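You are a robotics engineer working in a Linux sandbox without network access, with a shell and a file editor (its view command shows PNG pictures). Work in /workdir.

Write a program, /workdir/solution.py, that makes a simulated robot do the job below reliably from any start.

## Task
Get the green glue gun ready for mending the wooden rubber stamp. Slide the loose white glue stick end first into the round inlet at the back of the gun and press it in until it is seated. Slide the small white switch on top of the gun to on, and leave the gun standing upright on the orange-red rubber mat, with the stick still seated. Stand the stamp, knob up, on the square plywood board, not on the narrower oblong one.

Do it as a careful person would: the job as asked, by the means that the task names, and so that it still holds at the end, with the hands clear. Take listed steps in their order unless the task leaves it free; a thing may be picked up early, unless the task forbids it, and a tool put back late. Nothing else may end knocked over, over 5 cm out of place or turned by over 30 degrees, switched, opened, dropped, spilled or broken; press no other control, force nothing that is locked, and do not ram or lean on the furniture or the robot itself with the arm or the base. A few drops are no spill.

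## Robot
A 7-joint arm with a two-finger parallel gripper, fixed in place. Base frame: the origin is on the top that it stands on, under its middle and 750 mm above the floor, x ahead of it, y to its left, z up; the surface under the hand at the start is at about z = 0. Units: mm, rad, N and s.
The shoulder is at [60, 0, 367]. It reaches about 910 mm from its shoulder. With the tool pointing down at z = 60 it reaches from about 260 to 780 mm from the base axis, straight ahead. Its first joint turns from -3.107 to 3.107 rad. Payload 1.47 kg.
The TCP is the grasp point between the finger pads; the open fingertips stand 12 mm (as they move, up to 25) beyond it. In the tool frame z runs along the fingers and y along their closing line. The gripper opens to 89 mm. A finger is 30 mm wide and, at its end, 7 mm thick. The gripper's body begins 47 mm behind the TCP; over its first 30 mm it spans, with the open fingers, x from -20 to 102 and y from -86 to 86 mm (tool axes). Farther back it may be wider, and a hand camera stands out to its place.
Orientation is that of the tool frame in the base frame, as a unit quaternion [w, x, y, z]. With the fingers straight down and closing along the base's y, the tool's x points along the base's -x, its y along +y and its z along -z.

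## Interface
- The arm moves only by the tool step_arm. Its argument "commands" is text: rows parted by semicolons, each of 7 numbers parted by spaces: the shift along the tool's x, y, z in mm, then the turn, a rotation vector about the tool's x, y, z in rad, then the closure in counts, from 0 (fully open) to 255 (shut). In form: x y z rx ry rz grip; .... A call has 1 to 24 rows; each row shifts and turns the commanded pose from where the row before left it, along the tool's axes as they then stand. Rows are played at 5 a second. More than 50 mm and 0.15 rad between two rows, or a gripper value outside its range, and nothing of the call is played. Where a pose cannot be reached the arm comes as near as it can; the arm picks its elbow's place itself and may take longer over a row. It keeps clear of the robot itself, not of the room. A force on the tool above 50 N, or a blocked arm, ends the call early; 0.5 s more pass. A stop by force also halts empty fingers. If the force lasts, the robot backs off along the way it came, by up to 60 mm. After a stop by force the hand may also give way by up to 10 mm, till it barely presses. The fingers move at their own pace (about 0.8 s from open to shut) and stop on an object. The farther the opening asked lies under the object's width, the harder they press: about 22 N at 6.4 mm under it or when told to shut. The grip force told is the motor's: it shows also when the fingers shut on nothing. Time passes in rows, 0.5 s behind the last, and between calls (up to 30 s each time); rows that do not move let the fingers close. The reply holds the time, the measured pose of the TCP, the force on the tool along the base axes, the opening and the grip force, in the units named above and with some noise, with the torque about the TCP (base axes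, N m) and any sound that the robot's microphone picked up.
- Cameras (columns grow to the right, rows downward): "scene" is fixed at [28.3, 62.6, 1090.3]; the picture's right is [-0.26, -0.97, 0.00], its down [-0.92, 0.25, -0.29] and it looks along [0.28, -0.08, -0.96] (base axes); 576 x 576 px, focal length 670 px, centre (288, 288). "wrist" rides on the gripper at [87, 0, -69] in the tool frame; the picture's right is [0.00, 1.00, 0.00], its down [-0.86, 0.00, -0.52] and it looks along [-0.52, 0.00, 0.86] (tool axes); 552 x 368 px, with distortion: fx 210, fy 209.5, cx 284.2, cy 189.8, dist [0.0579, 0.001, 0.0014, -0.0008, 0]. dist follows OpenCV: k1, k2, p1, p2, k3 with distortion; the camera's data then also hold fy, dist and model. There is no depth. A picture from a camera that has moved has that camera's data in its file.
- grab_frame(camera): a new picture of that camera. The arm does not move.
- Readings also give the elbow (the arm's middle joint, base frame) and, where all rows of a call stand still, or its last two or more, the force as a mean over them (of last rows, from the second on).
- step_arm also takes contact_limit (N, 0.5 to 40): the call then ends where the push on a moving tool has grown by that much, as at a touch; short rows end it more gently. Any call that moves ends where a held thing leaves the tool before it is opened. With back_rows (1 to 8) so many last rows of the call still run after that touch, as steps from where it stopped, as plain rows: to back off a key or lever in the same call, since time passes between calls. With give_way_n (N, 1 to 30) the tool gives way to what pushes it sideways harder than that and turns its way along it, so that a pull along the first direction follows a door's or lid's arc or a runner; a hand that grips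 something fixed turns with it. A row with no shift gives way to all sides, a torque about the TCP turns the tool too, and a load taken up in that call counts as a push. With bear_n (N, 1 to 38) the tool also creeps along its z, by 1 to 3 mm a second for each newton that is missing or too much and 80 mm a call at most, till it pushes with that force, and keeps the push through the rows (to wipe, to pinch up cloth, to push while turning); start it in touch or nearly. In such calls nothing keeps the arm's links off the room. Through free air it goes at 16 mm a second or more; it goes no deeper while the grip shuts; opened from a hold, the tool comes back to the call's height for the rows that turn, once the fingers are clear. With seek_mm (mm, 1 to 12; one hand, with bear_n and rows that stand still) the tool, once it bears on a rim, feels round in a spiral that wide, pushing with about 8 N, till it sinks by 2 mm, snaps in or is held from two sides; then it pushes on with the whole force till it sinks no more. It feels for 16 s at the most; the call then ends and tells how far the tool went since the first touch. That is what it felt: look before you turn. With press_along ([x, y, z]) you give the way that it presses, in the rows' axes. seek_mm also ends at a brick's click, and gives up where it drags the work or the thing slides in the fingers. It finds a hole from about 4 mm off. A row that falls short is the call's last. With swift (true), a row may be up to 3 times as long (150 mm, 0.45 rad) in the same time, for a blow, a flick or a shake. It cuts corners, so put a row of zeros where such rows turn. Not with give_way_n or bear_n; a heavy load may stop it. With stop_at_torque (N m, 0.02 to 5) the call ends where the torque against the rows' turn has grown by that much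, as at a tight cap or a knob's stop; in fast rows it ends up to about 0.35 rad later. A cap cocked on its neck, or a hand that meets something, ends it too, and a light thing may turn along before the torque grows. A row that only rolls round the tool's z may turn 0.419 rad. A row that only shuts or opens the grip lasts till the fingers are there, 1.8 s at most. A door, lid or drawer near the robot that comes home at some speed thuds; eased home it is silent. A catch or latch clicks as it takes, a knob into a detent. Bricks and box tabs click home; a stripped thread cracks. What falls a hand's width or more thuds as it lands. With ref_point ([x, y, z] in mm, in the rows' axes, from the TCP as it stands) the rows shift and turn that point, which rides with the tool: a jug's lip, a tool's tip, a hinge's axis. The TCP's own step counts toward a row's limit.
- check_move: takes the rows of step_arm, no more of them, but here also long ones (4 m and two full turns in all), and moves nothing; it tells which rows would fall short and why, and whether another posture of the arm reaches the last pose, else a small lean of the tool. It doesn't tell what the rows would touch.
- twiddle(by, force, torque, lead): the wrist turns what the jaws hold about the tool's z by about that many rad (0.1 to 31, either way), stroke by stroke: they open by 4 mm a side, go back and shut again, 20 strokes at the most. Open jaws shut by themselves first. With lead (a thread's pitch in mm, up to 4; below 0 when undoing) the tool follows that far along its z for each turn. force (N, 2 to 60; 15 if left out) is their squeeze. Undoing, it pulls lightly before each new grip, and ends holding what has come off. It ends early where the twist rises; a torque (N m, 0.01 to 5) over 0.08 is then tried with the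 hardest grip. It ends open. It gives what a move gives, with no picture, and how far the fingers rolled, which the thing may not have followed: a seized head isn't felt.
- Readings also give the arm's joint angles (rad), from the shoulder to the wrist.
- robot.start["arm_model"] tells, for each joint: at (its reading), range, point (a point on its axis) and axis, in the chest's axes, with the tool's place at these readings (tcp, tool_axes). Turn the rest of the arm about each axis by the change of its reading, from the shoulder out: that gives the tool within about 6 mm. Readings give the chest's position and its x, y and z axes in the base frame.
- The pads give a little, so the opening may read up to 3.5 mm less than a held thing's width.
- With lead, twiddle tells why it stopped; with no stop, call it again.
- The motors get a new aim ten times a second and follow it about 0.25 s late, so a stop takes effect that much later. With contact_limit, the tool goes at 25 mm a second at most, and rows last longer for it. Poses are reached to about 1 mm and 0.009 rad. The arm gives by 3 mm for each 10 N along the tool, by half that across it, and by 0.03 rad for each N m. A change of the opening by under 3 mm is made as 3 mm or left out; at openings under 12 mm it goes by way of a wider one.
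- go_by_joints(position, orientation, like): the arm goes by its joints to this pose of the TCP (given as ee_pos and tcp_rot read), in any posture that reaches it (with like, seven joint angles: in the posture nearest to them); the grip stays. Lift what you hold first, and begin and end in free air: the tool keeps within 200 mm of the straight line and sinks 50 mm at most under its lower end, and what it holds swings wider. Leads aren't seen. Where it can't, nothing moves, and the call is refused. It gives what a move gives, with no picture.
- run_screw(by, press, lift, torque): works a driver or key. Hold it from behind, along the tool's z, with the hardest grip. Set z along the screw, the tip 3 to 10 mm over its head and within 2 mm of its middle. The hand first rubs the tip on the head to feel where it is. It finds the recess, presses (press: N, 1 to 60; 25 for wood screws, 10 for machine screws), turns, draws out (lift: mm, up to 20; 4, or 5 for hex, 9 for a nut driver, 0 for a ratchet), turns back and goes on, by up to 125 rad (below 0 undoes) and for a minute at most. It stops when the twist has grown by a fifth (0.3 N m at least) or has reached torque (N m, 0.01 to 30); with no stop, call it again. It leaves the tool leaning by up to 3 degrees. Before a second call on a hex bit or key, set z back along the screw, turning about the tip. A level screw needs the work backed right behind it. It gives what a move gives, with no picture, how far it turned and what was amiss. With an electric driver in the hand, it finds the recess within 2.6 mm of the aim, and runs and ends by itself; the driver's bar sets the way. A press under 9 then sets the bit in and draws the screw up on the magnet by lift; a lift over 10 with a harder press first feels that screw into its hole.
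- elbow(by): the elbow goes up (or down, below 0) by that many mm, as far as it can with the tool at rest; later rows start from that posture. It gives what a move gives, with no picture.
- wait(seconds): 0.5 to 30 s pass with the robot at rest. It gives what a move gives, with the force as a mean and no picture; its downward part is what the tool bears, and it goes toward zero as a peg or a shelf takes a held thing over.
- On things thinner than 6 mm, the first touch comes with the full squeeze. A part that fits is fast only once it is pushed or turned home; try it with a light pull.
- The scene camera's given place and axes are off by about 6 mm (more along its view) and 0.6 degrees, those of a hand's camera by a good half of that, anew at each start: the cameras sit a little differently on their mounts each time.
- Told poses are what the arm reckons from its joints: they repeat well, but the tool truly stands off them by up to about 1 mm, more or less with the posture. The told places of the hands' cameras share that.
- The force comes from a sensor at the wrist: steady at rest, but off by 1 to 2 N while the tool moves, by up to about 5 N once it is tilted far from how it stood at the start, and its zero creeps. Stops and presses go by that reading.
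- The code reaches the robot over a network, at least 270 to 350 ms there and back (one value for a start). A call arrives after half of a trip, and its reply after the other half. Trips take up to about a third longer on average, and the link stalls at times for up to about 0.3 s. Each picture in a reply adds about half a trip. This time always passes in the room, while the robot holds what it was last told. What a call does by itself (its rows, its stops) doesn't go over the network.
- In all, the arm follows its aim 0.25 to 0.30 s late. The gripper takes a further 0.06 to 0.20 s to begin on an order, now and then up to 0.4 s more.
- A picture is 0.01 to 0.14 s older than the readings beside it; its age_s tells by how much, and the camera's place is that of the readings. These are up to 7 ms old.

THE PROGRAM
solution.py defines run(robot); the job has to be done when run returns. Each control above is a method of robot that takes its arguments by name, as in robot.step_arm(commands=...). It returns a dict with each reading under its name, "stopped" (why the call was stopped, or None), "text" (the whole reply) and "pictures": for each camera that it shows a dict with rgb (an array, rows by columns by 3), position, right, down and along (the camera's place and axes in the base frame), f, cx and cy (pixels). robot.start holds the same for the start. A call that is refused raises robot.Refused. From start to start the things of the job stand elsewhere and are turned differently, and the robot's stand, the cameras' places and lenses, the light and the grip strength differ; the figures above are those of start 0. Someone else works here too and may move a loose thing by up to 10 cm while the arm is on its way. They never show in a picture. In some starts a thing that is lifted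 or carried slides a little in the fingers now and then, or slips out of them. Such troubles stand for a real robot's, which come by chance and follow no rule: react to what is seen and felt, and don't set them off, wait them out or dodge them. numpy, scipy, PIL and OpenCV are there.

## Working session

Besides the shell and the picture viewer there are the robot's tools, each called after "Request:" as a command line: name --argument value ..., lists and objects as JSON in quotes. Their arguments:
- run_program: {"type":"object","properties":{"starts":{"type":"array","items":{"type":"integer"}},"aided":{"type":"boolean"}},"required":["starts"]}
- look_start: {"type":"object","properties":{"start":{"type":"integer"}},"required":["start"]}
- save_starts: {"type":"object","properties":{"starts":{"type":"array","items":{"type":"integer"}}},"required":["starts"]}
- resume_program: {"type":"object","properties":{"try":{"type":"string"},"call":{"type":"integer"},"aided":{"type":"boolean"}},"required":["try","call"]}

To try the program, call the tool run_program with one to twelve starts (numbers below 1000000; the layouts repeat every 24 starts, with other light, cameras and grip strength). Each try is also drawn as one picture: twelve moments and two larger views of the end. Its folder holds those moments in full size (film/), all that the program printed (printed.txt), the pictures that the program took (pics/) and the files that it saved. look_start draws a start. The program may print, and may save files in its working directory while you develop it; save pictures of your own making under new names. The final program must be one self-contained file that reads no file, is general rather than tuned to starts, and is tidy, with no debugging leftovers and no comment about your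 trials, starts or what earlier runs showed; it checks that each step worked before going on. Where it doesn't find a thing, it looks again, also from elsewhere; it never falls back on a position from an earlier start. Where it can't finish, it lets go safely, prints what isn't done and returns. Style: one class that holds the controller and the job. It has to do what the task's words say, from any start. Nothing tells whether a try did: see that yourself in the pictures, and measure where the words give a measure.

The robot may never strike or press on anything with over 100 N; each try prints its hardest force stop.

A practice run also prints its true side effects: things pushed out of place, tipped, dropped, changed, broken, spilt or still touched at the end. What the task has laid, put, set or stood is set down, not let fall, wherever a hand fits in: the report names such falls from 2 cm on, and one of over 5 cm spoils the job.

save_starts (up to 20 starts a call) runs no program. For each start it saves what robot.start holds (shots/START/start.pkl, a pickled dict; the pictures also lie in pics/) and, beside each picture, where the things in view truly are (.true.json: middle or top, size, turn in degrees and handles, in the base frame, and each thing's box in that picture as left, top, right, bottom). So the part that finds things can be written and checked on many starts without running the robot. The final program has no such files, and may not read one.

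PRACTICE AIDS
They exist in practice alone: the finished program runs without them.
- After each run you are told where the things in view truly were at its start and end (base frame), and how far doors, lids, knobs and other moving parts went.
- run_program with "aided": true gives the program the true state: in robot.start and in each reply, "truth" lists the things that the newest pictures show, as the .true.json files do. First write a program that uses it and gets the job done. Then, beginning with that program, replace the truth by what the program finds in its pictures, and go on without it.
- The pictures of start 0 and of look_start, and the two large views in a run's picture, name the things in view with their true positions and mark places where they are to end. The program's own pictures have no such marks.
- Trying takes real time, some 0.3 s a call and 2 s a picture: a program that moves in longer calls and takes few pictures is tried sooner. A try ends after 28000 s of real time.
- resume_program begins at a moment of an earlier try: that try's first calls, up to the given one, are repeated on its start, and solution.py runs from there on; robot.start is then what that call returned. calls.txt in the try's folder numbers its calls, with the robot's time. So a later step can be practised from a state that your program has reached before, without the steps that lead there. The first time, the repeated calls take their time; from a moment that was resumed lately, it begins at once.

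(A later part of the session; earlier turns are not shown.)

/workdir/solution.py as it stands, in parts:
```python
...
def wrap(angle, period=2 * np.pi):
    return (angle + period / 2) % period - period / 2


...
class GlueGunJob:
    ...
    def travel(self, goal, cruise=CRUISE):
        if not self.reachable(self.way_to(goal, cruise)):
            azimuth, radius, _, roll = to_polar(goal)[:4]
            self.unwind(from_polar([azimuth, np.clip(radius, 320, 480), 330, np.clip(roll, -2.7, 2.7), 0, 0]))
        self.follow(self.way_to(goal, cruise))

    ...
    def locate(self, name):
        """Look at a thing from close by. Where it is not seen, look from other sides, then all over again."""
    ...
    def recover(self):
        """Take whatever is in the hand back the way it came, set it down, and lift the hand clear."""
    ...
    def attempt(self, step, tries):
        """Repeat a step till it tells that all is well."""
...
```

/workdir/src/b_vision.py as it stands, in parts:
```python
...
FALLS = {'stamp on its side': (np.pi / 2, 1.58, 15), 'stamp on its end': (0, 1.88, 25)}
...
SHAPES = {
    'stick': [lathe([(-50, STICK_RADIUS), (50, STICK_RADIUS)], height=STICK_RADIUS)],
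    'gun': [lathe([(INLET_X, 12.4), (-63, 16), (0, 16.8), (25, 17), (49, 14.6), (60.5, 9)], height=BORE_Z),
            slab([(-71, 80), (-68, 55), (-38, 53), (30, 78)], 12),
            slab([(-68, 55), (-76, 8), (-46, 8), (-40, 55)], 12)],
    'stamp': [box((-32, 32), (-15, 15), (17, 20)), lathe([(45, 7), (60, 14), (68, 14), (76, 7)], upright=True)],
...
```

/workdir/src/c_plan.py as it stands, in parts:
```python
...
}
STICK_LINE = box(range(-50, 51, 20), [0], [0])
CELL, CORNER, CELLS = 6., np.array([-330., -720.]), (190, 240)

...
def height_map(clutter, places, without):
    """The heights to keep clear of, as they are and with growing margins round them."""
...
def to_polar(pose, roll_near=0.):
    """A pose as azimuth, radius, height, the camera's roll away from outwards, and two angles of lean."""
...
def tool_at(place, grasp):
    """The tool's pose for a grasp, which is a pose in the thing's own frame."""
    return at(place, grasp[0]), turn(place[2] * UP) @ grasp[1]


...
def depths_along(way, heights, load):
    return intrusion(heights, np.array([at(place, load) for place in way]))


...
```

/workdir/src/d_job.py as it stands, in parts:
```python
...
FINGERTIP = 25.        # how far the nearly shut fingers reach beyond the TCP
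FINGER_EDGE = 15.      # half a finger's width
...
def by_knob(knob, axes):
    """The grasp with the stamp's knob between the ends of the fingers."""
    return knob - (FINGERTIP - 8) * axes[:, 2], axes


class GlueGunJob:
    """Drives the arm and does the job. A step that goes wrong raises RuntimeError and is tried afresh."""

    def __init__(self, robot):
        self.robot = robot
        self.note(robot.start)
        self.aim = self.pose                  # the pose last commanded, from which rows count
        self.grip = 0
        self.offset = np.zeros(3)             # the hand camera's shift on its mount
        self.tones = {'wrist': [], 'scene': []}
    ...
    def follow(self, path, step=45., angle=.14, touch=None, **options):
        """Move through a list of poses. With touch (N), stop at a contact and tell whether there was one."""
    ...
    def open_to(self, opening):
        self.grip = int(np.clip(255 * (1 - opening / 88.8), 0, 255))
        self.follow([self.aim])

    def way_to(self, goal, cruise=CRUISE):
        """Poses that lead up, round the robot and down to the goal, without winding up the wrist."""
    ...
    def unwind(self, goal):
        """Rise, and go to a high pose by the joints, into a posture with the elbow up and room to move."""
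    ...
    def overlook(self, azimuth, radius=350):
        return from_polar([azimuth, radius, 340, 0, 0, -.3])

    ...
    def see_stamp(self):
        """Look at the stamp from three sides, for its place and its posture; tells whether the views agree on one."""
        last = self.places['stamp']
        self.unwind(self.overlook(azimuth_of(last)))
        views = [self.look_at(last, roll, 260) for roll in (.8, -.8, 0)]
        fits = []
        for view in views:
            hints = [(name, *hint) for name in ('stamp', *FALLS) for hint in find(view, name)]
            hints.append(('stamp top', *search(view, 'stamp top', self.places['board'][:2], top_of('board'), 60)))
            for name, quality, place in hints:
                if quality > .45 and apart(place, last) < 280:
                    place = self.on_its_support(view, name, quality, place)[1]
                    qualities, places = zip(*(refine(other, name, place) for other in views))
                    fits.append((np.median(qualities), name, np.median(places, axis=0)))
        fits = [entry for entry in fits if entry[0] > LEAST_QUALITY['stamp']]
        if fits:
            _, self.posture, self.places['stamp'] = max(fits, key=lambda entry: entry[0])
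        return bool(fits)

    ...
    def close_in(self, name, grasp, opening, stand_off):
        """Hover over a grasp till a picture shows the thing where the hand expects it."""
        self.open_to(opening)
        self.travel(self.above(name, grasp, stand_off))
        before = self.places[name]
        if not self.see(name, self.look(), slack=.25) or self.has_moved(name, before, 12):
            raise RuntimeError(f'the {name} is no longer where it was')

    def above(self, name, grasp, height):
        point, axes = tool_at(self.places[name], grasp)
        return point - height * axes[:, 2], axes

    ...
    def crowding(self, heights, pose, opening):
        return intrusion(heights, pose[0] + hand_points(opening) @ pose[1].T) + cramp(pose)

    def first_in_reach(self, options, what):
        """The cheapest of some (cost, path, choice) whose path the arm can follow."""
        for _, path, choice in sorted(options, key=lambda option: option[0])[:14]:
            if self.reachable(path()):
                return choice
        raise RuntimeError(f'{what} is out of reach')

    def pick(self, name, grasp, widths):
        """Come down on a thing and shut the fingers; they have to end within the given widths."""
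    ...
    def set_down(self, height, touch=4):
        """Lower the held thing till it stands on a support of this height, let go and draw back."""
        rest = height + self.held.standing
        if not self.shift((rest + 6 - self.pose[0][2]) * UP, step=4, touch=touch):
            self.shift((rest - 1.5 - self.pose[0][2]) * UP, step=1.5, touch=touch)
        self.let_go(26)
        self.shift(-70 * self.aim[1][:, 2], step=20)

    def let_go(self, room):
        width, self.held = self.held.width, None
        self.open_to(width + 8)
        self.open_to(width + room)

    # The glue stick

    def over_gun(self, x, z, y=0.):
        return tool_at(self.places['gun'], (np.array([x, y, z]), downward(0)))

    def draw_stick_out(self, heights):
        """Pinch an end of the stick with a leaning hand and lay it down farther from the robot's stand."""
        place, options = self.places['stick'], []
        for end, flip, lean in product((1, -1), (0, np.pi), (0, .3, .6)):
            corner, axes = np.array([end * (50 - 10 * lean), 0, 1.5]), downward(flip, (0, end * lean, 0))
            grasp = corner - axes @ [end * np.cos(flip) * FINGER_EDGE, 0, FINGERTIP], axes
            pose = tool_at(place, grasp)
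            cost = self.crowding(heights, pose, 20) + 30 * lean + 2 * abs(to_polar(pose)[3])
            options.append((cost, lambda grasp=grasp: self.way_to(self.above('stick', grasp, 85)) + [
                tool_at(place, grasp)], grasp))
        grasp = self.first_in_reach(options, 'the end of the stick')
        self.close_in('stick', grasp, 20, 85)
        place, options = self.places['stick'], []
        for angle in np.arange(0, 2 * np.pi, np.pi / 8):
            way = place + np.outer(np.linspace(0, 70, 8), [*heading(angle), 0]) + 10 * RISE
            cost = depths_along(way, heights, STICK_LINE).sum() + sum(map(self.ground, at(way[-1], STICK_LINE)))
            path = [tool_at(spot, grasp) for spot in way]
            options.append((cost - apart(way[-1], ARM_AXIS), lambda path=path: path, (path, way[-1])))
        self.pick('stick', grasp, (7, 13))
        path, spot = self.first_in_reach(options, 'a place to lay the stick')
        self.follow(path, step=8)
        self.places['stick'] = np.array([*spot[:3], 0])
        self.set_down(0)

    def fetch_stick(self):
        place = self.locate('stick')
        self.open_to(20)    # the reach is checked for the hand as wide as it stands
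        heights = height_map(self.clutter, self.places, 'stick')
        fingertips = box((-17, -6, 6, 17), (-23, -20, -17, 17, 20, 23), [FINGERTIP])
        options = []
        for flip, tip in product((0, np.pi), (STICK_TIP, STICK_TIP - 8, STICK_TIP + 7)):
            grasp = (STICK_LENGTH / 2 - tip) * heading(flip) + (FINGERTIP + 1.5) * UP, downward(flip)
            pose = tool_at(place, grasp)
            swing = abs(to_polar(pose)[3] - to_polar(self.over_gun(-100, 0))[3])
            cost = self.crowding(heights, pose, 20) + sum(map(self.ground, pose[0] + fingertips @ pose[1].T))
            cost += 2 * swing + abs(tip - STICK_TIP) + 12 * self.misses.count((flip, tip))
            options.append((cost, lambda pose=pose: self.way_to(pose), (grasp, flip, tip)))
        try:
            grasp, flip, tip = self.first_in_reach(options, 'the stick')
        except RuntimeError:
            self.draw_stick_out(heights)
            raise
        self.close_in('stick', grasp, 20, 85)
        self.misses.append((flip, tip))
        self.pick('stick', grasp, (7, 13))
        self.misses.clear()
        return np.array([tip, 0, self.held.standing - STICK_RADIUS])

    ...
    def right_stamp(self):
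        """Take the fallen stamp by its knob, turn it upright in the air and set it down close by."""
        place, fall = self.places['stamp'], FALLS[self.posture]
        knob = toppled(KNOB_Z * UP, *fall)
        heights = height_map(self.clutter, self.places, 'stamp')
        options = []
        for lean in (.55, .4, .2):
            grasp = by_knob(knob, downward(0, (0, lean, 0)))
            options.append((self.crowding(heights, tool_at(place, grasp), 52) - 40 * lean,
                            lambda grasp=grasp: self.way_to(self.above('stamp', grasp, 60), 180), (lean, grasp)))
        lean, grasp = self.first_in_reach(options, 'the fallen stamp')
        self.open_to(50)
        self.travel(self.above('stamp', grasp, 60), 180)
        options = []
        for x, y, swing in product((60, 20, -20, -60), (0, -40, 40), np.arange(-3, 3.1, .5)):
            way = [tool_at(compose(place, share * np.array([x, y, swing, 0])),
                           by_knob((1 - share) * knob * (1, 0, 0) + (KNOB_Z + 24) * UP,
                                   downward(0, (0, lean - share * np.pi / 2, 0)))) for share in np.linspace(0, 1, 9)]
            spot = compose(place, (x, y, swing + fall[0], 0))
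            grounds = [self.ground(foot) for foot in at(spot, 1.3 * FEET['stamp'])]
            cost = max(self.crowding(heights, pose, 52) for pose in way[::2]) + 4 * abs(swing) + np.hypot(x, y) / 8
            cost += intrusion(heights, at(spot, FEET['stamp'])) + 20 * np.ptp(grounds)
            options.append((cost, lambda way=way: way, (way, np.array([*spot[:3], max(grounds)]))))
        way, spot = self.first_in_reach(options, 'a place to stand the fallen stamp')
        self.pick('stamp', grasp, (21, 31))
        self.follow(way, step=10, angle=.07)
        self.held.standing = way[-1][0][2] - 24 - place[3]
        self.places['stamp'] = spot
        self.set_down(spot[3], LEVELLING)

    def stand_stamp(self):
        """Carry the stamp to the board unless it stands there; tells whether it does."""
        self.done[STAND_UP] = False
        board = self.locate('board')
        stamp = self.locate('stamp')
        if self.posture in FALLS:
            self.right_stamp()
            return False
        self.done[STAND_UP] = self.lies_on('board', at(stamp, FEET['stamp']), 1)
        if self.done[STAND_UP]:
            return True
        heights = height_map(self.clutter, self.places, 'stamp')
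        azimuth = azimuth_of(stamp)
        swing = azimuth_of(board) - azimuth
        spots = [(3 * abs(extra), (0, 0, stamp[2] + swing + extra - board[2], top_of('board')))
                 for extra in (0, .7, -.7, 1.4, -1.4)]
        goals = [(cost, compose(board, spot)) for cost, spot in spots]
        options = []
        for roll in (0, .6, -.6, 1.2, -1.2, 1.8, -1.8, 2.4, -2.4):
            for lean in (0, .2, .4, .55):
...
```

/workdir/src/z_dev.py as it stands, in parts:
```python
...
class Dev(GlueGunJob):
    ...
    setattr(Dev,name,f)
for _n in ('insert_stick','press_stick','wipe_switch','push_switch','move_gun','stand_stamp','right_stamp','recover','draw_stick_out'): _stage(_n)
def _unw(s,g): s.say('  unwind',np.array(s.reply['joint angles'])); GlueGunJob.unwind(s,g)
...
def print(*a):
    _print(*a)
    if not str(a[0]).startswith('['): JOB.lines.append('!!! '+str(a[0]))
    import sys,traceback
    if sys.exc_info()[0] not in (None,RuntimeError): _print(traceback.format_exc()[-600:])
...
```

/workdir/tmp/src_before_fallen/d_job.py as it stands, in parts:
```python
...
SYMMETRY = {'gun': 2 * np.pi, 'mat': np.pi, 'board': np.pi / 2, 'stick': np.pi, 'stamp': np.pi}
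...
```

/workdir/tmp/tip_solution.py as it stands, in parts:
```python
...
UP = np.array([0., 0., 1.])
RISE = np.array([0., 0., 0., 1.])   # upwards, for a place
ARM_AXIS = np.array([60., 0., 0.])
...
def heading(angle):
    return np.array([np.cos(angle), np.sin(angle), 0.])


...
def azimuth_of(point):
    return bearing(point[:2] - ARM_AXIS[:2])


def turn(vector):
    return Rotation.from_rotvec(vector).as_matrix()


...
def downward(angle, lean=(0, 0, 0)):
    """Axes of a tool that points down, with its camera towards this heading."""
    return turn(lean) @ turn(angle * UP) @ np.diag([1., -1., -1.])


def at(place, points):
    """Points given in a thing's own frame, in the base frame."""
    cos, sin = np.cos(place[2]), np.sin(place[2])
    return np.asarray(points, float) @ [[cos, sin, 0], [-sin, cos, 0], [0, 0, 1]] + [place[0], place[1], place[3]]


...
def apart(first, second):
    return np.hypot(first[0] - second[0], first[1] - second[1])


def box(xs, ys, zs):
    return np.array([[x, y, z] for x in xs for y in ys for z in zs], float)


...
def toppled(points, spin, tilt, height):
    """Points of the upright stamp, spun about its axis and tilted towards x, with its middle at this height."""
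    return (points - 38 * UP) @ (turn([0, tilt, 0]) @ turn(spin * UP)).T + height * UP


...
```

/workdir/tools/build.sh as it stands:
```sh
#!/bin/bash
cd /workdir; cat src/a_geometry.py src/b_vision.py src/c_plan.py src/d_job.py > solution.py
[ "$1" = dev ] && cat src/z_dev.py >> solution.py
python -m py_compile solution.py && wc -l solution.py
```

```bash
cd /workdir && python3 - <<'E'
p='src/d_job.py'; s=open(p).read()
def rep(old,new):
    global s
    assert s.count(old)==1,(s.count(old),old)
    s=s.replace(old,new)
old=s[s.index("    def draw_stick_out(self, heights):"):s.index("    def fetch_stick(self):")]
rep(old,'')
rep('''    # The glue stick
''','''    def draw_out(self, name, shape, opening, widths):
        """Pinch an end of a lying thing with a leaning hand and lay the thing down farther from the robot's stand."""
        self.open_to(opening)
        heights = height_map(self.clutter, self.places, name)
        options = []
        for (end, outwards), flip, lean in product(ENDS[shape], (0, np.pi), (0, .3, .6)):
            axes = turn(outwards * UP) @ downward(flip, (0, lean, 0))
            grasp = end - 10 * lean * heading(outwards) - axes @ [np.cos(flip) * FINGER_EDGE, 0, FINGERTIP], axes
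            pose = self.above(name, grasp, 0)
            options.append((self.crowding(heights, pose, opening) + 30 * lean + 2 * abs(to_polar(pose)[3]),
                            lambda grasp=grasp, pose=pose: self.way_to(self.above(name, grasp, 85)) + [pose], grasp))
        grasp = self.first_in_reach(options, f'either end of the {name}')
        self.close_in(name, grasp, opening, 85)
        self.pick(name, grasp, widths)
        load = np.vstack([part * (share, share, 0) for part in SHAPES[shape] for share in (1, .4)])
        options = []
        for angle in np.arange(0, 2 * np.pi, np.pi / 8):
            way = self.places[name] + np.outer(np.linspace(0, 70, 8), [*heading(angle), 0]) + 10 * RISE
            cost = depths_along(way, heights, load).sum() + 10 * max(map(self.ground, at(way[-1], load[::5])))
            path = [tool_at(place, grasp) for place in way]
            options.append((cost - apart(way[-1], ARM_AXIS), lambda path=path: path, (path, way[-1])))
        path, spot = self.first_in_reach(options, f'a place to lay the {name}')
        self.follow(path, step=8)
        self.places[name] = np.array([*spot[:3], 0])
        self.set_down(0)

    # The glue stick
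''')
rep('''        except RuntimeError:
            self.draw_stick_out(heights)
''','''        except LookupError:
            self.draw_out('stick', 'stick', 20, (7, 13))
''')
rep("raise RuntimeError(f'{what} is out of reach')","raise LookupError(f'{what} is out of reach')")
rep("A step that goes wrong raises RuntimeError and is tried afresh.","A step that goes wrong raises an error and is tried afresh.")
rep('''        self.unwind(self.overlook(azimuth_of(last)))
''','''        self.unwind(self.overlook(azimuth_of(last)))
        self.open_to(88.8)
''')
rep('''        heights = height_map(self.clutter, self.places, 'stamp')
        options = []
        for lean in (.55, .4, .2):
            grasp = by_knob(knob, downward(0, (0, lean, 0)))
            options.append((self.crowding(heights, tool_at(place, grasp), 52) - 40 * lean,
                            lambda grasp=grasp: self.way_to(self.above('stamp', grasp, 60), 180), (lean, grasp)))
        lean, grasp = self.first_in_reach(options, 'the fallen stamp')
        self.open_to(50)
''','''        self.open_to(50)
        heights = height_map(self.clutter, self.places, 'stamp')
        options = []
        for lean in (.55, .4, .2):
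            grasp = by_knob(knob, downward(0, (0, lean, 0)))
            path = self.way_to(self.above('stamp', grasp, 60), 180) + [tool_at(place, grasp)]
            options.append((self.crowding(heights, path[-1], 52) - 40 * lean, lambda path=path: path, (lean, grasp)))
        lean, grasp = self.first_in_reach(options, 'the fallen stamp')
''')
rep('''            self.right_stamp()
            return False
''','''            try:
                self.right_stamp()
            except LookupError:
                self.draw_out('stamp', self.posture, 46, (15, 33))
            return False
''')
open(p,'w').write(s)
p='src/c_plan.py'; s=open(p).read()
rep("STICK_LINE = box(range(-50, 51, 20), [0], [0])\n",'''ENDS = {    # where a lying thing can be pinched: the place of the fingers' corner, and the heading away from the thing
    'stick': [((50, 0, 1.5), 0), ((-50, 0, 1.5), np.pi)],
    'stamp on its side': [((-28, 36, 10), np.pi / 2), ((-28, -36, 10), -np.pi / 2)],
    'stamp on its end': [((-36, 0, 42), np.pi)],
}
''')
open(p,'w').write(s)
E
sed -i "s/'draw_stick_out')/'draw_out')/" src/z_dev.py
python3 - <<'E'
exec(open('/workdir/tools/vis.py').read())
for n,f in FALLS.items(): print(n,np.round(toppled(box((-32,32),(-15,15),(0,20)),*f)).tolist(),np.round(toppled(62*UP,*f)))
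E
tools/build.sh dev; python3 -c "
import pickle; pickle.dump(dict(todo=['survey','stand_stamp']),open('tmp/resume.pkl','wb'))"
```

```text
stamp on its side [[-38.0, -32.0, 0.0], [-18.0, -32.0, 0.0], [-38.0, -32.0, 30.0], [-18.0, -32.0, 30.0], [-38.0, 32.0, 0.0], [-18.0, 32.0, 0.0], [-38.0, 32.0, 30.0], [-18.0, 32.0, 30.0]] [24.  0. 15.]
stamp on its end [[-26.0, -15.0, 67.0], [-7.0, -15.0, 61.0], [-26.0, 15.0, 67.0], [-7.0, 15.0, 61.0], [-46.0, -15.0, 6.0], [-27.0, -15.0, -0.0], [-46.0, 15.0, 6.0], [-27.0, 15.0, -0.0]] [23.  0. 18.]
1331 solution.py
```

```bash
cd /workdir && sed -i 's/((-28, 36, 10), np.pi \/ 2), ((-28, -36, 10), -np.pi \/ 2)/((-28, 42, 7), np.pi \/ 2), ((-28, -42, 7), -np.pi \/ 2)/' src/c_plan.py && grep -n "42, 7" src/c_plan.py && tools/build.sh dev
```

```text
21:    'stamp on its side': [((-28, 42, 7), np.pi / 2), ((-28, -42, 7), -np.pi / 2)],
1331 solution.py
```

Request:
resume_program --try "049_start1012" --call 214 --aided true

```text
start 1012: the program ran to its end; ended at 925 s after 499 calls; force stops 0; side effects: stamp tipped; stamp was not pressed home; picture: runs/050_start1012/film.png
truly, at the start (base frame, mm): hot melt stick middle [318.0, 78.0, 5.0], turned -135.0 degrees; glue gun inlet top [431.0, -173.0, 95.0], turned -166.0 degrees; glue gun switch middle [397.0, -185.0, 117.0], slid to 0.0 (shut 0.0, open 9.0); rubber stamp middle [194.0, 148.0, 38.0], turned -145.0 degrees; plywood coaster blank middle [198.0, 325.0, 3.0], turned 9.0 degrees; glue gun middle [448.0, -166.0, 56.0], turned 19.0 degrees; iron rest top [156.0, -227.0, 6.0], turned 122.0 degrees; glue gun trigger middle [438.0, -170.0, 56.0], slid to -0.0 (shut 0.0, open 13.0); glue drip tile middle [503.0, 8.0, 3.0], turned 49.0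 degrees; dryer switch middle [647.0, 53.0, 58.0], slid to 0.0 (shut 0.0, open 9.0); flat paste brush middle [547.0, 301.0, 87.0], turned 45.0 degrees
truly, at the end (base frame, mm): hot melt stick middle [227.0, -213.0, 100.0], turned -89.0 degrees; glue gun inlet top [177.0, -214.0, 101.0], turned 38.0 degrees; glue gun switch middle [204.0, -214.0, 123.0], slid to 9.0 (shut 0.0, open 9.0); rubber stamp middle [69.0, 215.0, 15.0], turned -138.0 degrees; plywood coaster blank middle [198.0, 325.0, 3.0], turned 9.0 degrees; glue gun middle [158.0, -215.0, 62.0], turned 180.0 degrees; blank gift card middle [332.0, 403.0, 0.0], its own corners [[324.0, 329.0, 0.0], [400.0, 431.0, 0.0], [340.0, 477.0, 0.0], [263.0, 375.0, 0.0]], 100% lying open; grey mug middle [-93.0, 384.0, 51.0], turned 71.0 degrees; ribbon reel middle [-57.0, 240.0, 8.0], turned 5.0 degrees; scrap bowl middle [354.0, 566.0, 26.0], turned 45.0 degrees
truly, parts that move: glue gun switch slides from 0 (shut) to 9 (open) mm: 0 at the start, 0 to 9 on the way, 9 at the end; glue gun trigger slides from 0 (shut) to 13 (open) mm: -0 at the start, -0 to -0 on the way, -0 at the end; dryer switch slides from 0 (shut) to 9 (open) mm: 0 at the start, 0 to 0 on the way, 0 at the end; glue pump slides from 0 (shut) to 13 (open) mm: -0 at the start, -0 to -0 on the way, -0 at the end
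[341]   see_stamp #11 False stamp [-0.08, 0.38, 0.43] [490.4 358.5   0.7   0. ] [155.0, 204.0, 15.0] 91
[385]   see_stamp #22 True stamp on its side [0.7, 0.83, 0.79] [152.9 207.    2.5   0. ] [155.0, 204.0, 15.0] 91
Setback: the fingers have missed the stamp.
[432]   see_stamp #27 False stamp on its side [-0.02, 0.09, -1.0] [152.7 205.7   2.5   0. ] [69.0, 215.0, 15.0] 91
[476]   see_stamp #38 False stamp on its side [-0.13, 0.16, 0.2] [185.6 425.2   1.2   0. ] [69.0, 215.0, 15.0] 91
Setback: the stamp is not to be found.
[556]   see_stamp #58 False stamp on its side [-0.08, -0.08, -0.08] [491.3 358.9   0.7   0. ] [69.0, 215.0, 15.0] 91
Setback: the stamp is not to be found.
[609]   see_stamp #70 False stamp on its side [-0.13, 0.16, 0.17] [185.9 424.7   1.2   0. ] [69.0, 215.0, 15.0] 91
Setback: the stamp is not to be found.
[684]   see_stamp #90 False stamp on its side [-0.07, -0.08, -0.08] [490.7 358.7   0.7   0. ] [69.0, 215.0, 15.0] 91
[730]   see_stamp #101 False stamp on its side [-0.11, 0.22, 0.14] [185.7 424.9   1.2   0. ] [69.0, 215.0, 15.0] 91
Setback: the stamp is not to be found.
[810]   see_stamp #121 False stamp on its side [-0.08, -0.08, -0.08] [490.9 358.7   0.7   0. ] [69.0, 215.0, 15.0] 91
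Setback: the stamp is not to be found.
[865]   see_stamp #133 False stamp on its side [-0.1, 0.17, 0.14] [185.8 424.5   1.2   0. ] [69.0, 215.0, 15.0] 91
Setback: the stamp is not to be found.
{'seat the glue stick': False, 'switch the gun on': False, 'stand the gun on the mat': False, 'stand the stamp on the board': False}
```

```bash
cd /workdir && sed -n '/see_stamp #22/,/see_stamp #27/p' runs/050_start1012/dev.txt | cut -c1-180; python3 - <<'E'
import pickle,numpy as np,cv2
np.set_printoptions(suppress=True,linewidth=200)
c,p=pickle.load(open('/workdir/runs/050_start1012/clutter.pkl','rb'))
for e in p:
    if 385<e[1]<412: print(e[0],e[1],np.round(e[2][0]),np.round(e[2][1][:,2],2),e[3],e[5])
L=pickle.load(open('/workdir/runs/050_start1012/log.pkl','rb'))
for k in (22,23,24): print(k,L[k]['truth'].get('rubber stamp',{}).get('centre'))
cv2.imwrite('tmp/m.png',np.hstack([L[k]['pic']['rgb'][...,::-1] for k in (23,26)]))
E
```

```text
[385]   see_stamp #22 True stamp on its side [0.7, 0.83, 0.79] [152.9 207.    2.5   0. ] [155.0, 204.0, 15.0] 91
[385] > right_stamp
[390] > draw_out
[392]   plan either end of the stamp checks 1 cost 24.4
[397]   see #23 stamp True q=0.14 shift 1.3 err [  0.1  -2.8 -86. ]
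!!! Setback: the fingers have missed the stamp.
[408] > recover
[408]   unwind [ 1.2  0.5 -0.2  2.4  0.2  0.8 -0.1]
[413] > stand_stamp
[415]   see #24 board True q=1.00 shift 0.6 err [-0.6  1.8 -0.1]
[415]   unwind [ 1.1 -0.1  0.1  2.4  0.   0.8 -0. ]
[432]   see_stamp #27 False stamp on its side [-0.02, 0.09, -1.0] [152.7 205.7   2.5   0. ] [69.0, 215.0, 15.0] 91
right_stamp 389.5 [198. 469. 260.] [ 0.  0. -1.] [-0.5, 0.2, 0.3] 49.7
draw_out 392.4 [198. 469. 260.] [ 0.  0. -1.] [-0.5, 0.0, 0.2] 46.7
draw_out 393.9 [198. 469. 260.] [ 0.  0. -1.] [-0.4, 0.1, 0.4] 46.7
draw_out 397.2 [227. 260. 106.] [-0.33 -0.46 -0.82] [-0.5, -2.2, 0.3] 46.7
draw_out 399.1 [212. 242.  73.] [-0.32 -0.46 -0.83] [-0.2, -2.3, -0.1] 46.7
draw_out 400.4 [212. 240.  73.] [-0.32 -0.47 -0.82] [-0.1, -2.0, 0.3] 46.7
draw_out 401.7 [212. 242.  73.] [-0.32 -0.47 -0.82] [-0.4, -2.2, 0.4] 46.7
draw_out 404.5 [197. 220.  36.] [-0.32 -0.46 -0.83] [-0.2, -1.8, 0.2] 46.7
draw_out 406.2 [197. 220.  36.] [-0.32 -0.46 -0.83] [-0.1, -1.8, 0.2] 0.0
draw_out 407.9 [197. 220.  36.] [-0.32 -0.46 -0.83] [-0.2, -1.8, 0.2] 47.5
recover 410.9 [197. 221. 290.] [-0.32 -0.46 -0.83] [-0.3, -2.0, 0.0] 47.5
22 [155.0, 204.0, 15.0]
23 [155.0, 204.0, 15.0]
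24 [69.0, 215.0, 15.0]
```

```bash
cd /workdir
cat tools/dev_tip.py
```

```text
class Tip(Dev):
    n=0
    def has_slid(s,o):
        if s.held.name=='stamp' and s.n==0:
            rng=np.random.default_rng(int(abs(s.robot.start['ee_pos'][0])*10)+SEED)
            share=rng.choice([1,.85,.5,.7,.3]); g=s.held.origin; b=s.places['board']
            if apart(s.pose[0],b)<(1-share)*apart(g,b)+12:
                s.n=1; knob=s.aim[0]+17*s.aim[1][:,2]
                for k in rng.permutation([1,3,1,3,0,2]):
                    R=turn(heading(s.places['stamp'][2]+k*np.pi/2+np.pi/2)*(.75 if k%2 else 1.15))
                    pose=(knob+R@(s.aim[0]-knob)-(5*UP if k%2 else 0),R@s.aim[1])
                    if s.reachable([pose]) and (pose[0]+hand_points(50)@pose[1].T)[:,2].min()>35: break
                s.say('TIP at',s.pose[0],share,k,loud=True)
                s.follow([pose],step=10,angle=.07)
                h=s.held; s.held=None; s.open_to(50); s.follow([s.aim]*4); s.shift(50*UP); s.open_to(0); s.held=h; s.check_hold()
        return super().has_slid(o)
SEED=2
def run(robot):
    global JOB
    job=JOB=Tip(robot)
    try: job.attempt(job.survey,3); job.attempt(job.stand_stamp,6); job.recover(); print(job.done[STAND_UP])
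    finally:
        open('dev.txt','w').write('\n'.join(job.lines)+'\n'); pickle.dump(job.log,open('log.pkl','wb')); pickle.dump((job.clutter,job.path),open('clutter.pkl','wb'))
```

```bash
cd /workdir && cat > tools/dev_tip2.py <<'E'
def tip(s):
    p=s.locate('stamp'); near=np.array([np.clip(p[0],-138,138),np.clip(p[1],-132,215),0]); c=at(p,[0,0,0])
    d=max((heading(p[2]+k*np.pi/2) for k in (1,-1)),key=lambda d:d@(near-c)); s.open_to(0); O=[]
    for lean in (0,.3,.6,.8):
        for roll in (0,.8,-.8):
            ax=turn(azimuth_of(p)*UP)@downward(roll,(0,lean,0)); a=c+60*UP-25*ax[:,2]
            path=[(a-45*d+50*UP,ax),(a-45*d,ax),(a+24*d,ax)]
            O.append((lean+abs(roll)/4,lambda path=path:s.way_to(path[0])+path[1:],path))
    path=s.first_in_reach(O,'tip'); s.travel(path[0]); s.follow(path[1:],step=10); s.follow(path[1::-1],step=20); s.recover(); return True
def run(robot):
    global JOB
    job=JOB=Dev(robot)
    try: job.attempt(job.survey,3); job.attempt(lambda:tip(job),1); job.attempt(job.stand_stamp,5); job.recover(); print(job.done[STAND_UP])
    finally:
        open('dev.txt','w').write('\n'.join(job.lines)+'\n'); pickle.dump(job.log,open('log.pkl','wb')); pickle.dump((job.clutter,job.path),open('clutter.pkl','wb'))
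E
tools/build.sh dev && cat tools/dev_tip2.py >> solution.py
```

```text
1331 solution.py
```

Request:
run_program --starts '[124,133,140,143,132]' --aided true

```text
start 124: the program ran to its end; ended at 247 s after 170 calls; force stops 0; side effects: none; picture: runs/051_start124/film.png
truly, at the start (base frame, mm): hot melt stick middle [318.0, 78.0, 5.0], turned -135.0 degrees; glue gun inlet top [431.0, -173.0, 95.0], turned -166.0 degrees; glue gun switch middle [397.0, -185.0, 117.0], slid to 0.0 (shut 0.0, open 9.0); rubber stamp middle [194.0, 148.0, 38.0], turned -145.0 degrees; plywood coaster blank middle [198.0, 325.0, 3.0], turned 9.0 degrees; glue gun middle [448.0, -166.0, 56.0], turned 19.0 degrees; iron rest top [156.0, -227.0, 6.0], turned 122.0 degrees; silicone iron rest middle [156.0, -227.0, 3.0], turned 122.0 degrees
truly, at the end (base frame, mm): hot melt stick middle [318.0, 78.0, 5.0], turned -135.0 degrees; glue gun inlet top [431.0, -173.0, 95.0], turned -166.0 degrees; glue gun switch middle [397.0, -185.0, 117.0], slid to 0.0 (shut 0.0, open 9.0); rubber stamp middle [198.0, 326.0, 43.0], turned -134.0 degrees; plywood coaster blank middle [198.0, 325.0, 3.0], turned 9.0 degrees; glue gun middle [448.0, -166.0, 56.0], turned 19.0 degrees; iron rest top [156.0, -227.0, 6.0], turned 122.0 degrees; blank gift card middle [332.0, 403.0, 0.0], its own corners [[324.0, 329.0, 0.0], [400.0, 431.0, 0.0], [340.0, 477.0, 0.0], [263.0, 375.0, 0.0]], 100% lying open; grey mug middle [-93.0, 384.0, 51.0], turned 71.0 degrees; ribbon reel middle [-57.0, 240.0, 8.0], turned 5.0 degrees; scrap bowl middle [354.0, 566.0, 26.0], turned 45.0 degrees; flat paste brush middle [547.0, 301.0, 87.0], turned 45.0 degrees; plywood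 offcut middle [470.0, 399.0, 2.0], turned 131.0 degrees
truly, parts that move: glue gun switch slides from 0 (shut) to 9 (open) mm: 0 at the start, 0 to 0 on the way, 0 at the end; dryer switch slides from 0 (shut) to 9 (open) mm: 0 at the start, 0 to 0 on the way, 0 at the end; glue gun trigger slides from 0 (shut) to 13 (open) mm: -0 at the start, -0 to -0 on the way, -0 at the end
[84]   see_stamp #14 True stamp on its side [0.87, 0.88, 0.88] [160.9 199.7   2.2   0. ] [160.0, 197.0, 15.0] 91
[137]   see_stamp #19 True stamp on its side [0.66, 0.87, 0.86] [222.3 228.    2.2   0. ] [222.0, 225.0, 15.0] 91
True

start 133: the program ran to its end; ended at 458 s after 365 calls; force stops 0; side effects: stamp tipped; stamp was not pressed home; picture: runs/051_start133/film.png
truly, at the start (base frame, mm): hot melt stick middle [247.0, 7.0, 5.0], turned -135.0 degrees; glue gun inlet top [379.0, -219.0, 95.0], turned 147.0 degrees; glue gun switch middle [415.0, -221.0, 117.0], slid to 0.0 (shut 0.0, open 9.0); rubber stamp middle [178.0, 98.0, 38.0], turned 143.0 degrees; plywood coaster blank middle [309.0, 57.0, 3.0], turned 28.0 degrees; glue gun middle [360.0, -219.0, 56.0], turned 178.0 degrees; iron rest top [99.0, -246.0, 6.0], turned -131.0 degrees; dryer switch middle [576.0, -18.0, 58.0], slid to 0.0 (shut 0.0, open 9.0); glue drip tile middle [433.0, -62.0, 3.0], turned 49.0 degrees; craft dryer middle [594.0, 0.0, 27.0], turned 45.0 degrees
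truly, at the end (base frame, mm): hot melt stick middle [247.0, 7.0, 5.0], turned -135.0 degrees; glue gun inlet top [379.0, -219.0, 95.0], turned 147.0 degrees; glue gun switch middle [415.0, -221.0, 117.0], slid to 0.0 (shut 0.0, open 9.0); rubber stamp middle [145.0, 53.0, 15.0], turned 143.0 degrees; plywood coaster blank middle [309.0, 57.0, 3.0], turned 28.0 degrees; glue gun middle [360.0, -219.0, 56.0], turned 178.0 degrees; iron rest top [99.0, -246.0, 6.0], turned -131.0 degrees; blank gift card middle [261.0, 332.0, 0.0], its own corners [[253.0, 259.0, 0.0], [330.0, 360.0, 0.0], [269.0, 406.0, 0.0], [193.0, 305.0, 0.0]], 100% lying open; scrap bowl middle [283.0, 495.0, 26.0], turned 45.0 degrees; plywood offcut middle [400.0, 329.0, 2.0], turned 131.0 degrees; flat paste brush middle [477.0, 230.0, 87.0], turned 45.0 degrees; grey mug middle [-163.0, 313.0, 51.0], turned 71.0 degrees
truly, parts that move: glue gun switch slides from 0 (shut) to 9 (open) mm: 0 at the start, 0 to 0 on the way, 0 at the end; dryer switch slides from 0 (shut) to 9 (open) mm: 0 at the start, 0 to 0 on the way, 0 at the end; glue gun trigger slides from 0 (shut) to 13 (open) mm: -0 at the start, -0 to -0 on the way, -0 at the end; glue pump slides from 0 (shut) to 13 (open) mm: -0 at the start, -0 to -0 on the way, -0 at the end
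[89]   see_stamp #14 False stamp [-0.69, 0.2, 0.0] [178.5  98.9   2.5   0. ] [145.0, 53.0, 15.0] 91
Setback: the stamp is not to be found.
[163]   see_stamp #34 False stamp [0.26, 0.14, 0.5] [9.830e+01 3.351e+02 2.000e-01 0.000e+00] [145.0, 53.0, 15.0] 91
Setback: the stamp is not to be found.
[242]   see_stamp #54 False stamp [0.27, 0.11, 0.48] [9.820e+01 3.353e+02 2.000e-01 0.000e+00] [145.0, 53.0, 15.0] 91
Setback: the stamp is not to be found.
[320]   see_stamp #74 False stamp [0.26, 0.13, 0.5] [9.810e+01 3.351e+02 2.000e-01 0.000e+00] [145.0, 53.0, 15.0] 91
Setback: the stamp is not to be found.
[400]   see_stamp #94 False stamp [0.44, 0.12, 0.49] [9.830e+01 3.352e+02 2.000e-01 0.000e+00] [145.0, 53.0, 15.0] 91
Setback: the stamp is not to be found.
False

start 140: the program ran to its end; ended at 307 s after 210 calls; force stops 0; side effects: stamp tipped; picture: runs/051_start140/film.png
truly, at the start (base frame, mm): hot melt stick middle [270.0, -120.0, 5.0], turned -90.0 degrees; glue gun inlet top [522.0, -247.0, 95.0], turned -105.0 degrees; glue gun switch middle [517.0, -282.0, 117.0], slid to 0.0 (shut 0.0, open 9.0); rubber stamp middle [96.0, -198.0, 38.0], turned -142.0 degrees; plywood coaster blank middle [309.0, -5.0, 3.0], turned 30.0 degrees; glue gun middle [525.0, -228.0, 56.0], turned 81.0 degrees; iron rest top [249.0, -342.0, 6.0], turned -102.0 degrees; glue pump middle [356.0, 330.0, 166.0], slid to -0.0 (shut 0.0, open 13.0); flat paste brush middle [274.0, 200.0, 87.0], turned 90.0 degrees; dryer switch middle [520.0, 95.0, 58.0], slid to 0.0 (shut 0.0, open 9.0)
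truly, at the end (base frame, mm): hot melt stick middle [270.0, -120.0, 5.0], turned -90.0 degrees; glue gun inlet top [522.0, -247.0, 95.0], turned -105.0 degrees; glue gun switch middle [517.0, -282.0, 117.0], slid to 0.0 (shut 0.0, open 9.0); rubber stamp middle [261.0, -235.0, 16.0], turned -148.0 degrees; plywood coaster blank middle [309.0, -5.0, 3.0], turned 30.0 degrees; glue gun middle [525.0, -228.0, 56.0], turned 81.0 degrees; iron rest top [249.0, -342.0, 6.0], turned -102.0 degrees; silicone iron rest middle [249.0, -342.0, 3.0], turned -102.0 degrees; glue gun trigger middle [523.0, -239.0, 56.0], slid to -0.0 (shut 0.0, open 13.0)
truly, parts that move: glue gun switch slides from 0 (shut) to 9 (open) mm: 0 at the start, 0 to 0 on the way, 0 at the end; glue pump slides from 0 (shut) to 13 (open) mm: -0 at the start, -0 to -0 on the way, -0 at the end; dryer switch slides from 0 (shut) to 9 (open) mm: 0 at the start, 0 to 0 on the way, 0 at the end; glue gun trigger slides from 0 (shut) to 13 (open) mm: -0 at the start, -0 to -0 on the way, -0 at the end
[86]   see_stamp #14 True stamp on its side [0.83, 0.84, 0.89] [  56.8 -149.     2.2    0. ] [58.0, -149.0, 15.0] 91
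[148]   see_stamp #19 True stamp on its side [0.92, 0.88, 0.92] [  56.4 -216.1    2.2    0. ] [58.0, -216.0, 15.0] 91
Setback: the arm stopped short: out of reach.
[213]   see_stamp #25 True stamp on its side [0.89, 0.87, 0.87] [ 116.8 -240.3    2.2    0. ] [119.0, -243.0, 18.0] 97
[269]   see_stamp #30 True stamp on its side [0.89, 0.87, 0.89] [ 189.7 -234.5    2.1    0. ] [192.0, -237.0, 17.0] 96
False

start 143: the program ran to its end; ended at 361 s after 236 calls; force stops 0; side effects: none; picture: runs/051_start143/film.png
truly, at the start (base frame, mm): hot melt stick middle [283.0, 42.0, 5.0], turned -135.0 degrees; glue gun inlet top [439.0, -196.0, 95.0], turned 111.0 degrees; glue gun switch middle [426.0, -162.0, 117.0], slid to 0.0 (shut 0.0, open 9.0); rubber stamp middle [218.0, 24.0, 38.0], turned 53.0 degrees; plywood coaster blank middle [373.0, 105.0, 3.0], turned -79.0 degrees; glue gun middle [446.0, -213.0, 56.0], turned -70.0 degrees; iron rest top [161.0, -272.0, 6.0], turned 36.0 degrees; glue gun trigger middle [441.0, -203.0, 56.0], slid to -0.0 (shut 0.0, open 13.0); silicone iron rest middle [161.0, -272.0, 3.0], turned 36.0 degrees
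truly, at the end (base frame, mm): hot melt stick middle [283.0, 42.0, 5.0], turned -135.0 degrees; glue gun inlet top [439.0, -196.0, 95.0], turned 111.0 degrees; glue gun switch middle [426.0, -162.0, 117.0], slid to 0.0 (shut 0.0, open 9.0); rubber stamp middle [375.0, 105.0, 43.0], turned 116.0 degrees; plywood coaster blank middle [373.0, 105.0, 3.0], turned -79.0 degrees; glue gun middle [446.0, -213.0, 56.0], turned -70.0 degrees; iron rest top [161.0, -272.0, 6.0], turned 36.0 degrees; flat paste brush middle [512.0, 266.0, 87.0], turned 45.0 degrees; brush pot middle [530.0, 247.0, 40.0], turned 45.0 degrees; dryer switch middle [612.0, 18.0, 58.0], slid to 0.0 (shut 0.0, open 9.0); glue drip tile middle [468.0, -27.0, 3.0], turned 49.0 degrees; craft dryer middle [629.0, 35.0, 27.0], turned 45.0 degrees; plywood offcut middle [435.0, 364.0, 2.0], turned 131.0 degrees; blank gift card middle [296.0, 368.0, 0.0], its own corners [[289.0, 294.0, 0.0], [365.0, 396.0, 0.0], [304.0, 441.0, 0.0], [228.0, 340.0, 0.0]], 100% lying open
truly, parts that move: glue gun switch slides from 0 (shut) to 9 (open) mm: 0 at the start, 0 to 0 on the way, 0 at the end; glue gun trigger slides from 0 (shut) to 13 (open) mm: -0 at the start, -0 to -0 on the way, -0 at the end; dryer switch slides from 0 (shut) to 9 (open) mm: 0 at the start, 0 to 0 on the way, 0 at the end
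[88]   see_stamp #14 True stamp on its side [0.88, 0.91, 0.91] [177.8  59.6   2.5   0. ] [174.0, 57.0, 15.0] 91
[142]   see_stamp #19 True stamp on its side [0.88, 0.96, 0.92] [224.2  11.2   2.5   0. ] [221.0, 8.0, 15.0] 91
[197]   see_stamp #24 True stamp on its side [0.88, 0.95, 0.94] [270.2 -39.2   2.6   0. ] [269.0, -41.0, 15.0] 91
[254]   see_stamp #29 True stamp on its side [0.87, 0.95, 0.95] [332.3 -64.6   2.6   0. ] [331.0, -66.0, 15.0] 91
False

start 132: the program ran to its end; ended at 368 s after 240 calls; force stops 0; side effects: stamp tipped; stamp was not pressed home; picture: runs/051_start132/film.png
truly, at the start (base frame, mm): hot melt stick middle [270.0, -120.0, 5.0], turned -90.0 degrees; glue gun inlet top [436.0, -181.0, 95.0], turned 44.0 degrees; glue gun switch middle [463.0, -156.0, 117.0], slid to 0.0 (shut 0.0, open 9.0); rubber stamp middle [158.0, -224.0, 38.0], turned -131.0 degrees; plywood coaster blank middle [165.0, 330.0, 3.0], turned 106.0 degrees; glue gun middle [422.0, -194.0, 56.0], turned -138.0 degrees; iron rest top [390.0, -378.0, 6.0], turned -99.0 degrees; glue drip tile middle [450.0, -38.0, 3.0], turned 94.0 degrees; dryer switch middle [520.0, 95.0, 58.0], slid to 0.0 (shut 0.0, open 9.0); flat paste brush middle [274.0, 200.0, 87.0], turned 90.0 degrees; craft dryer middle [520.0, 120.0, 27.0], turned 90.0 degrees
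truly, at the end (base frame, mm): hot melt stick middle [270.0, -120.0, 5.0], turned -90.0 degrees; glue gun inlet top [436.0, -181.0, 95.0], turned 44.0 degrees; glue gun switch middle [463.0, -156.0, 117.0], slid to 0.0 (shut 0.0, open 9.0); rubber stamp middle [219.0, -364.0, 15.0], turned -124.0 degrees; plywood coaster blank middle [165.0, 330.0, 3.0], turned 106.0 degrees; glue gun middle [422.0, -194.0, 56.0], turned -138.0 degrees; iron rest top [390.0, -378.0, 6.0], turned -99.0 degrees; silicone iron rest middle [390.0, -378.0, 3.0], turned -99.0 degrees; ribbon reel middle [-110.0, -270.0, 8.0], turned 50.0 degrees; ribbon reel middle [-130.0, -360.0, 8.0], turned 90.0 degrees
truly, parts that move: glue gun switch slides from 0 (shut) to 9 (open) mm: 0 at the start, 0 to 0 on the way, 0 at the end; dryer switch slides from 0 (shut) to 9 (open) mm: 0 at the start, 0 to 0 on the way, 0 at the end; glue pump slides from 0 (shut) to 13 (open) mm: -0 at the start, -0 to -0 on the way, -0 at the end; glue gun trigger slides from 0 (shut) to 13 (open) mm: -0 at the start, -0 to -0 on the way, -0 at the end; ink pad lid turns from 0 (shut) to 180 (open) degrees: 180 at the start, 180 to 180 on the way, 180 at the end
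[83]   see_stamp #14 True stamp on its side [0.96, 0.85, 0.92] [ 118.6 -188.2    2.4    0. ] [117.0, -188.0, 15.0] 91
[147]   see_stamp #19 True stamp on its side [0.96, 0.85, 0.88] [ 144.4 -251.3    2.4    0. ] [143.0, -251.0, 15.0] 91
Setback: the fingers have missed the stamp.
[201]   see_stamp #24 True stamp on its side [0.95, 0.84, 0.85] [ 117.1 -195.9    2.5    0. ] [115.0, -196.0, 15.0] 91
[265]   see_stamp #29 True stamp on its side [0.96, 0.84, 0.88] [ 141.2 -259.4    2.5    0. ] [140.0, -260.0, 15.0] 91
[331]   see_stamp #34 True stamp on its side [0.96, 0.84, 0.88] [ 168.4 -323.2    2.5    0. ] [167.0, -323.0, 15.0] 91
Setback: the stamp has slipped out of the fingers.
False
```

```bash
cd /workdir && python3 - <<'E'
p='src/d_job.py'; s=open(p).read()
a=s.index("        load = np.vstack([part * (share, share, 0)"); b=s.index("        path, spot = self.first_in_reach(options, f'a place to lay")
s=s[:a]+'''        load = np.vstack([part * (share, share, 0) for part in SHAPES[shape] for share in (1, .4)])
        options = []
        for angle, swing in product(np.arange(0, 2 * np.pi, np.pi / 6), np.arange(-2.4, 2.5, .8)):
            way = self.places[name] + np.outer(np.linspace(0, 1, 9), [*80 * heading(angle)[:2], swing, 0]) + 10 * RISE
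            path, spot = [tool_at(place, grasp) for place in way], way[-1]
            cost = depths_along(way, heights, load).sum() + 10 * max(map(self.ground, at(spot, load[::5])))
            cost += sum(self.crowding(heights, pose, opening) for pose in path[2::3]) - apart(spot, ARM_AXIS)
            cost += 40 * abs(wrap(spot[2] - azimuth_of(spot), SYMMETRY[shape])) + 10 * abs(swing)
            cost += 200 * max(0, abs(to_polar(path[-1], to_polar(path[0])[3] + swing)[3]) - 2.6)
            options.append((cost, lambda path=path: path, (path, spot)))
'''+s[b:]
s=s.replace('''"""Pinch an end of a lying thing with a leaning hand and lay the thing down farther from the robot's stand."""''','''"""Pinch an end of a lying thing and lay the thing down farther from the robot, pointing away from it."""''')
s=s.replace("        self.follow(path, step=8)\n        self.places[name] = np.array([*spot[:3], 0])","        self.follow(path, step=8, angle=.08)\n        self.places[name] = np.array([*spot[:3], 0])")
open(p,'w').write(s)
E
sed -i 's/job.attempt(job.stand_stamp,5)/job.attempt(job.stand_stamp,7)/' tools/dev_tip2.py
tools/build.sh dev && cat tools/dev_tip2.py >> solution.py
```

```text
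1334 solution.py
```

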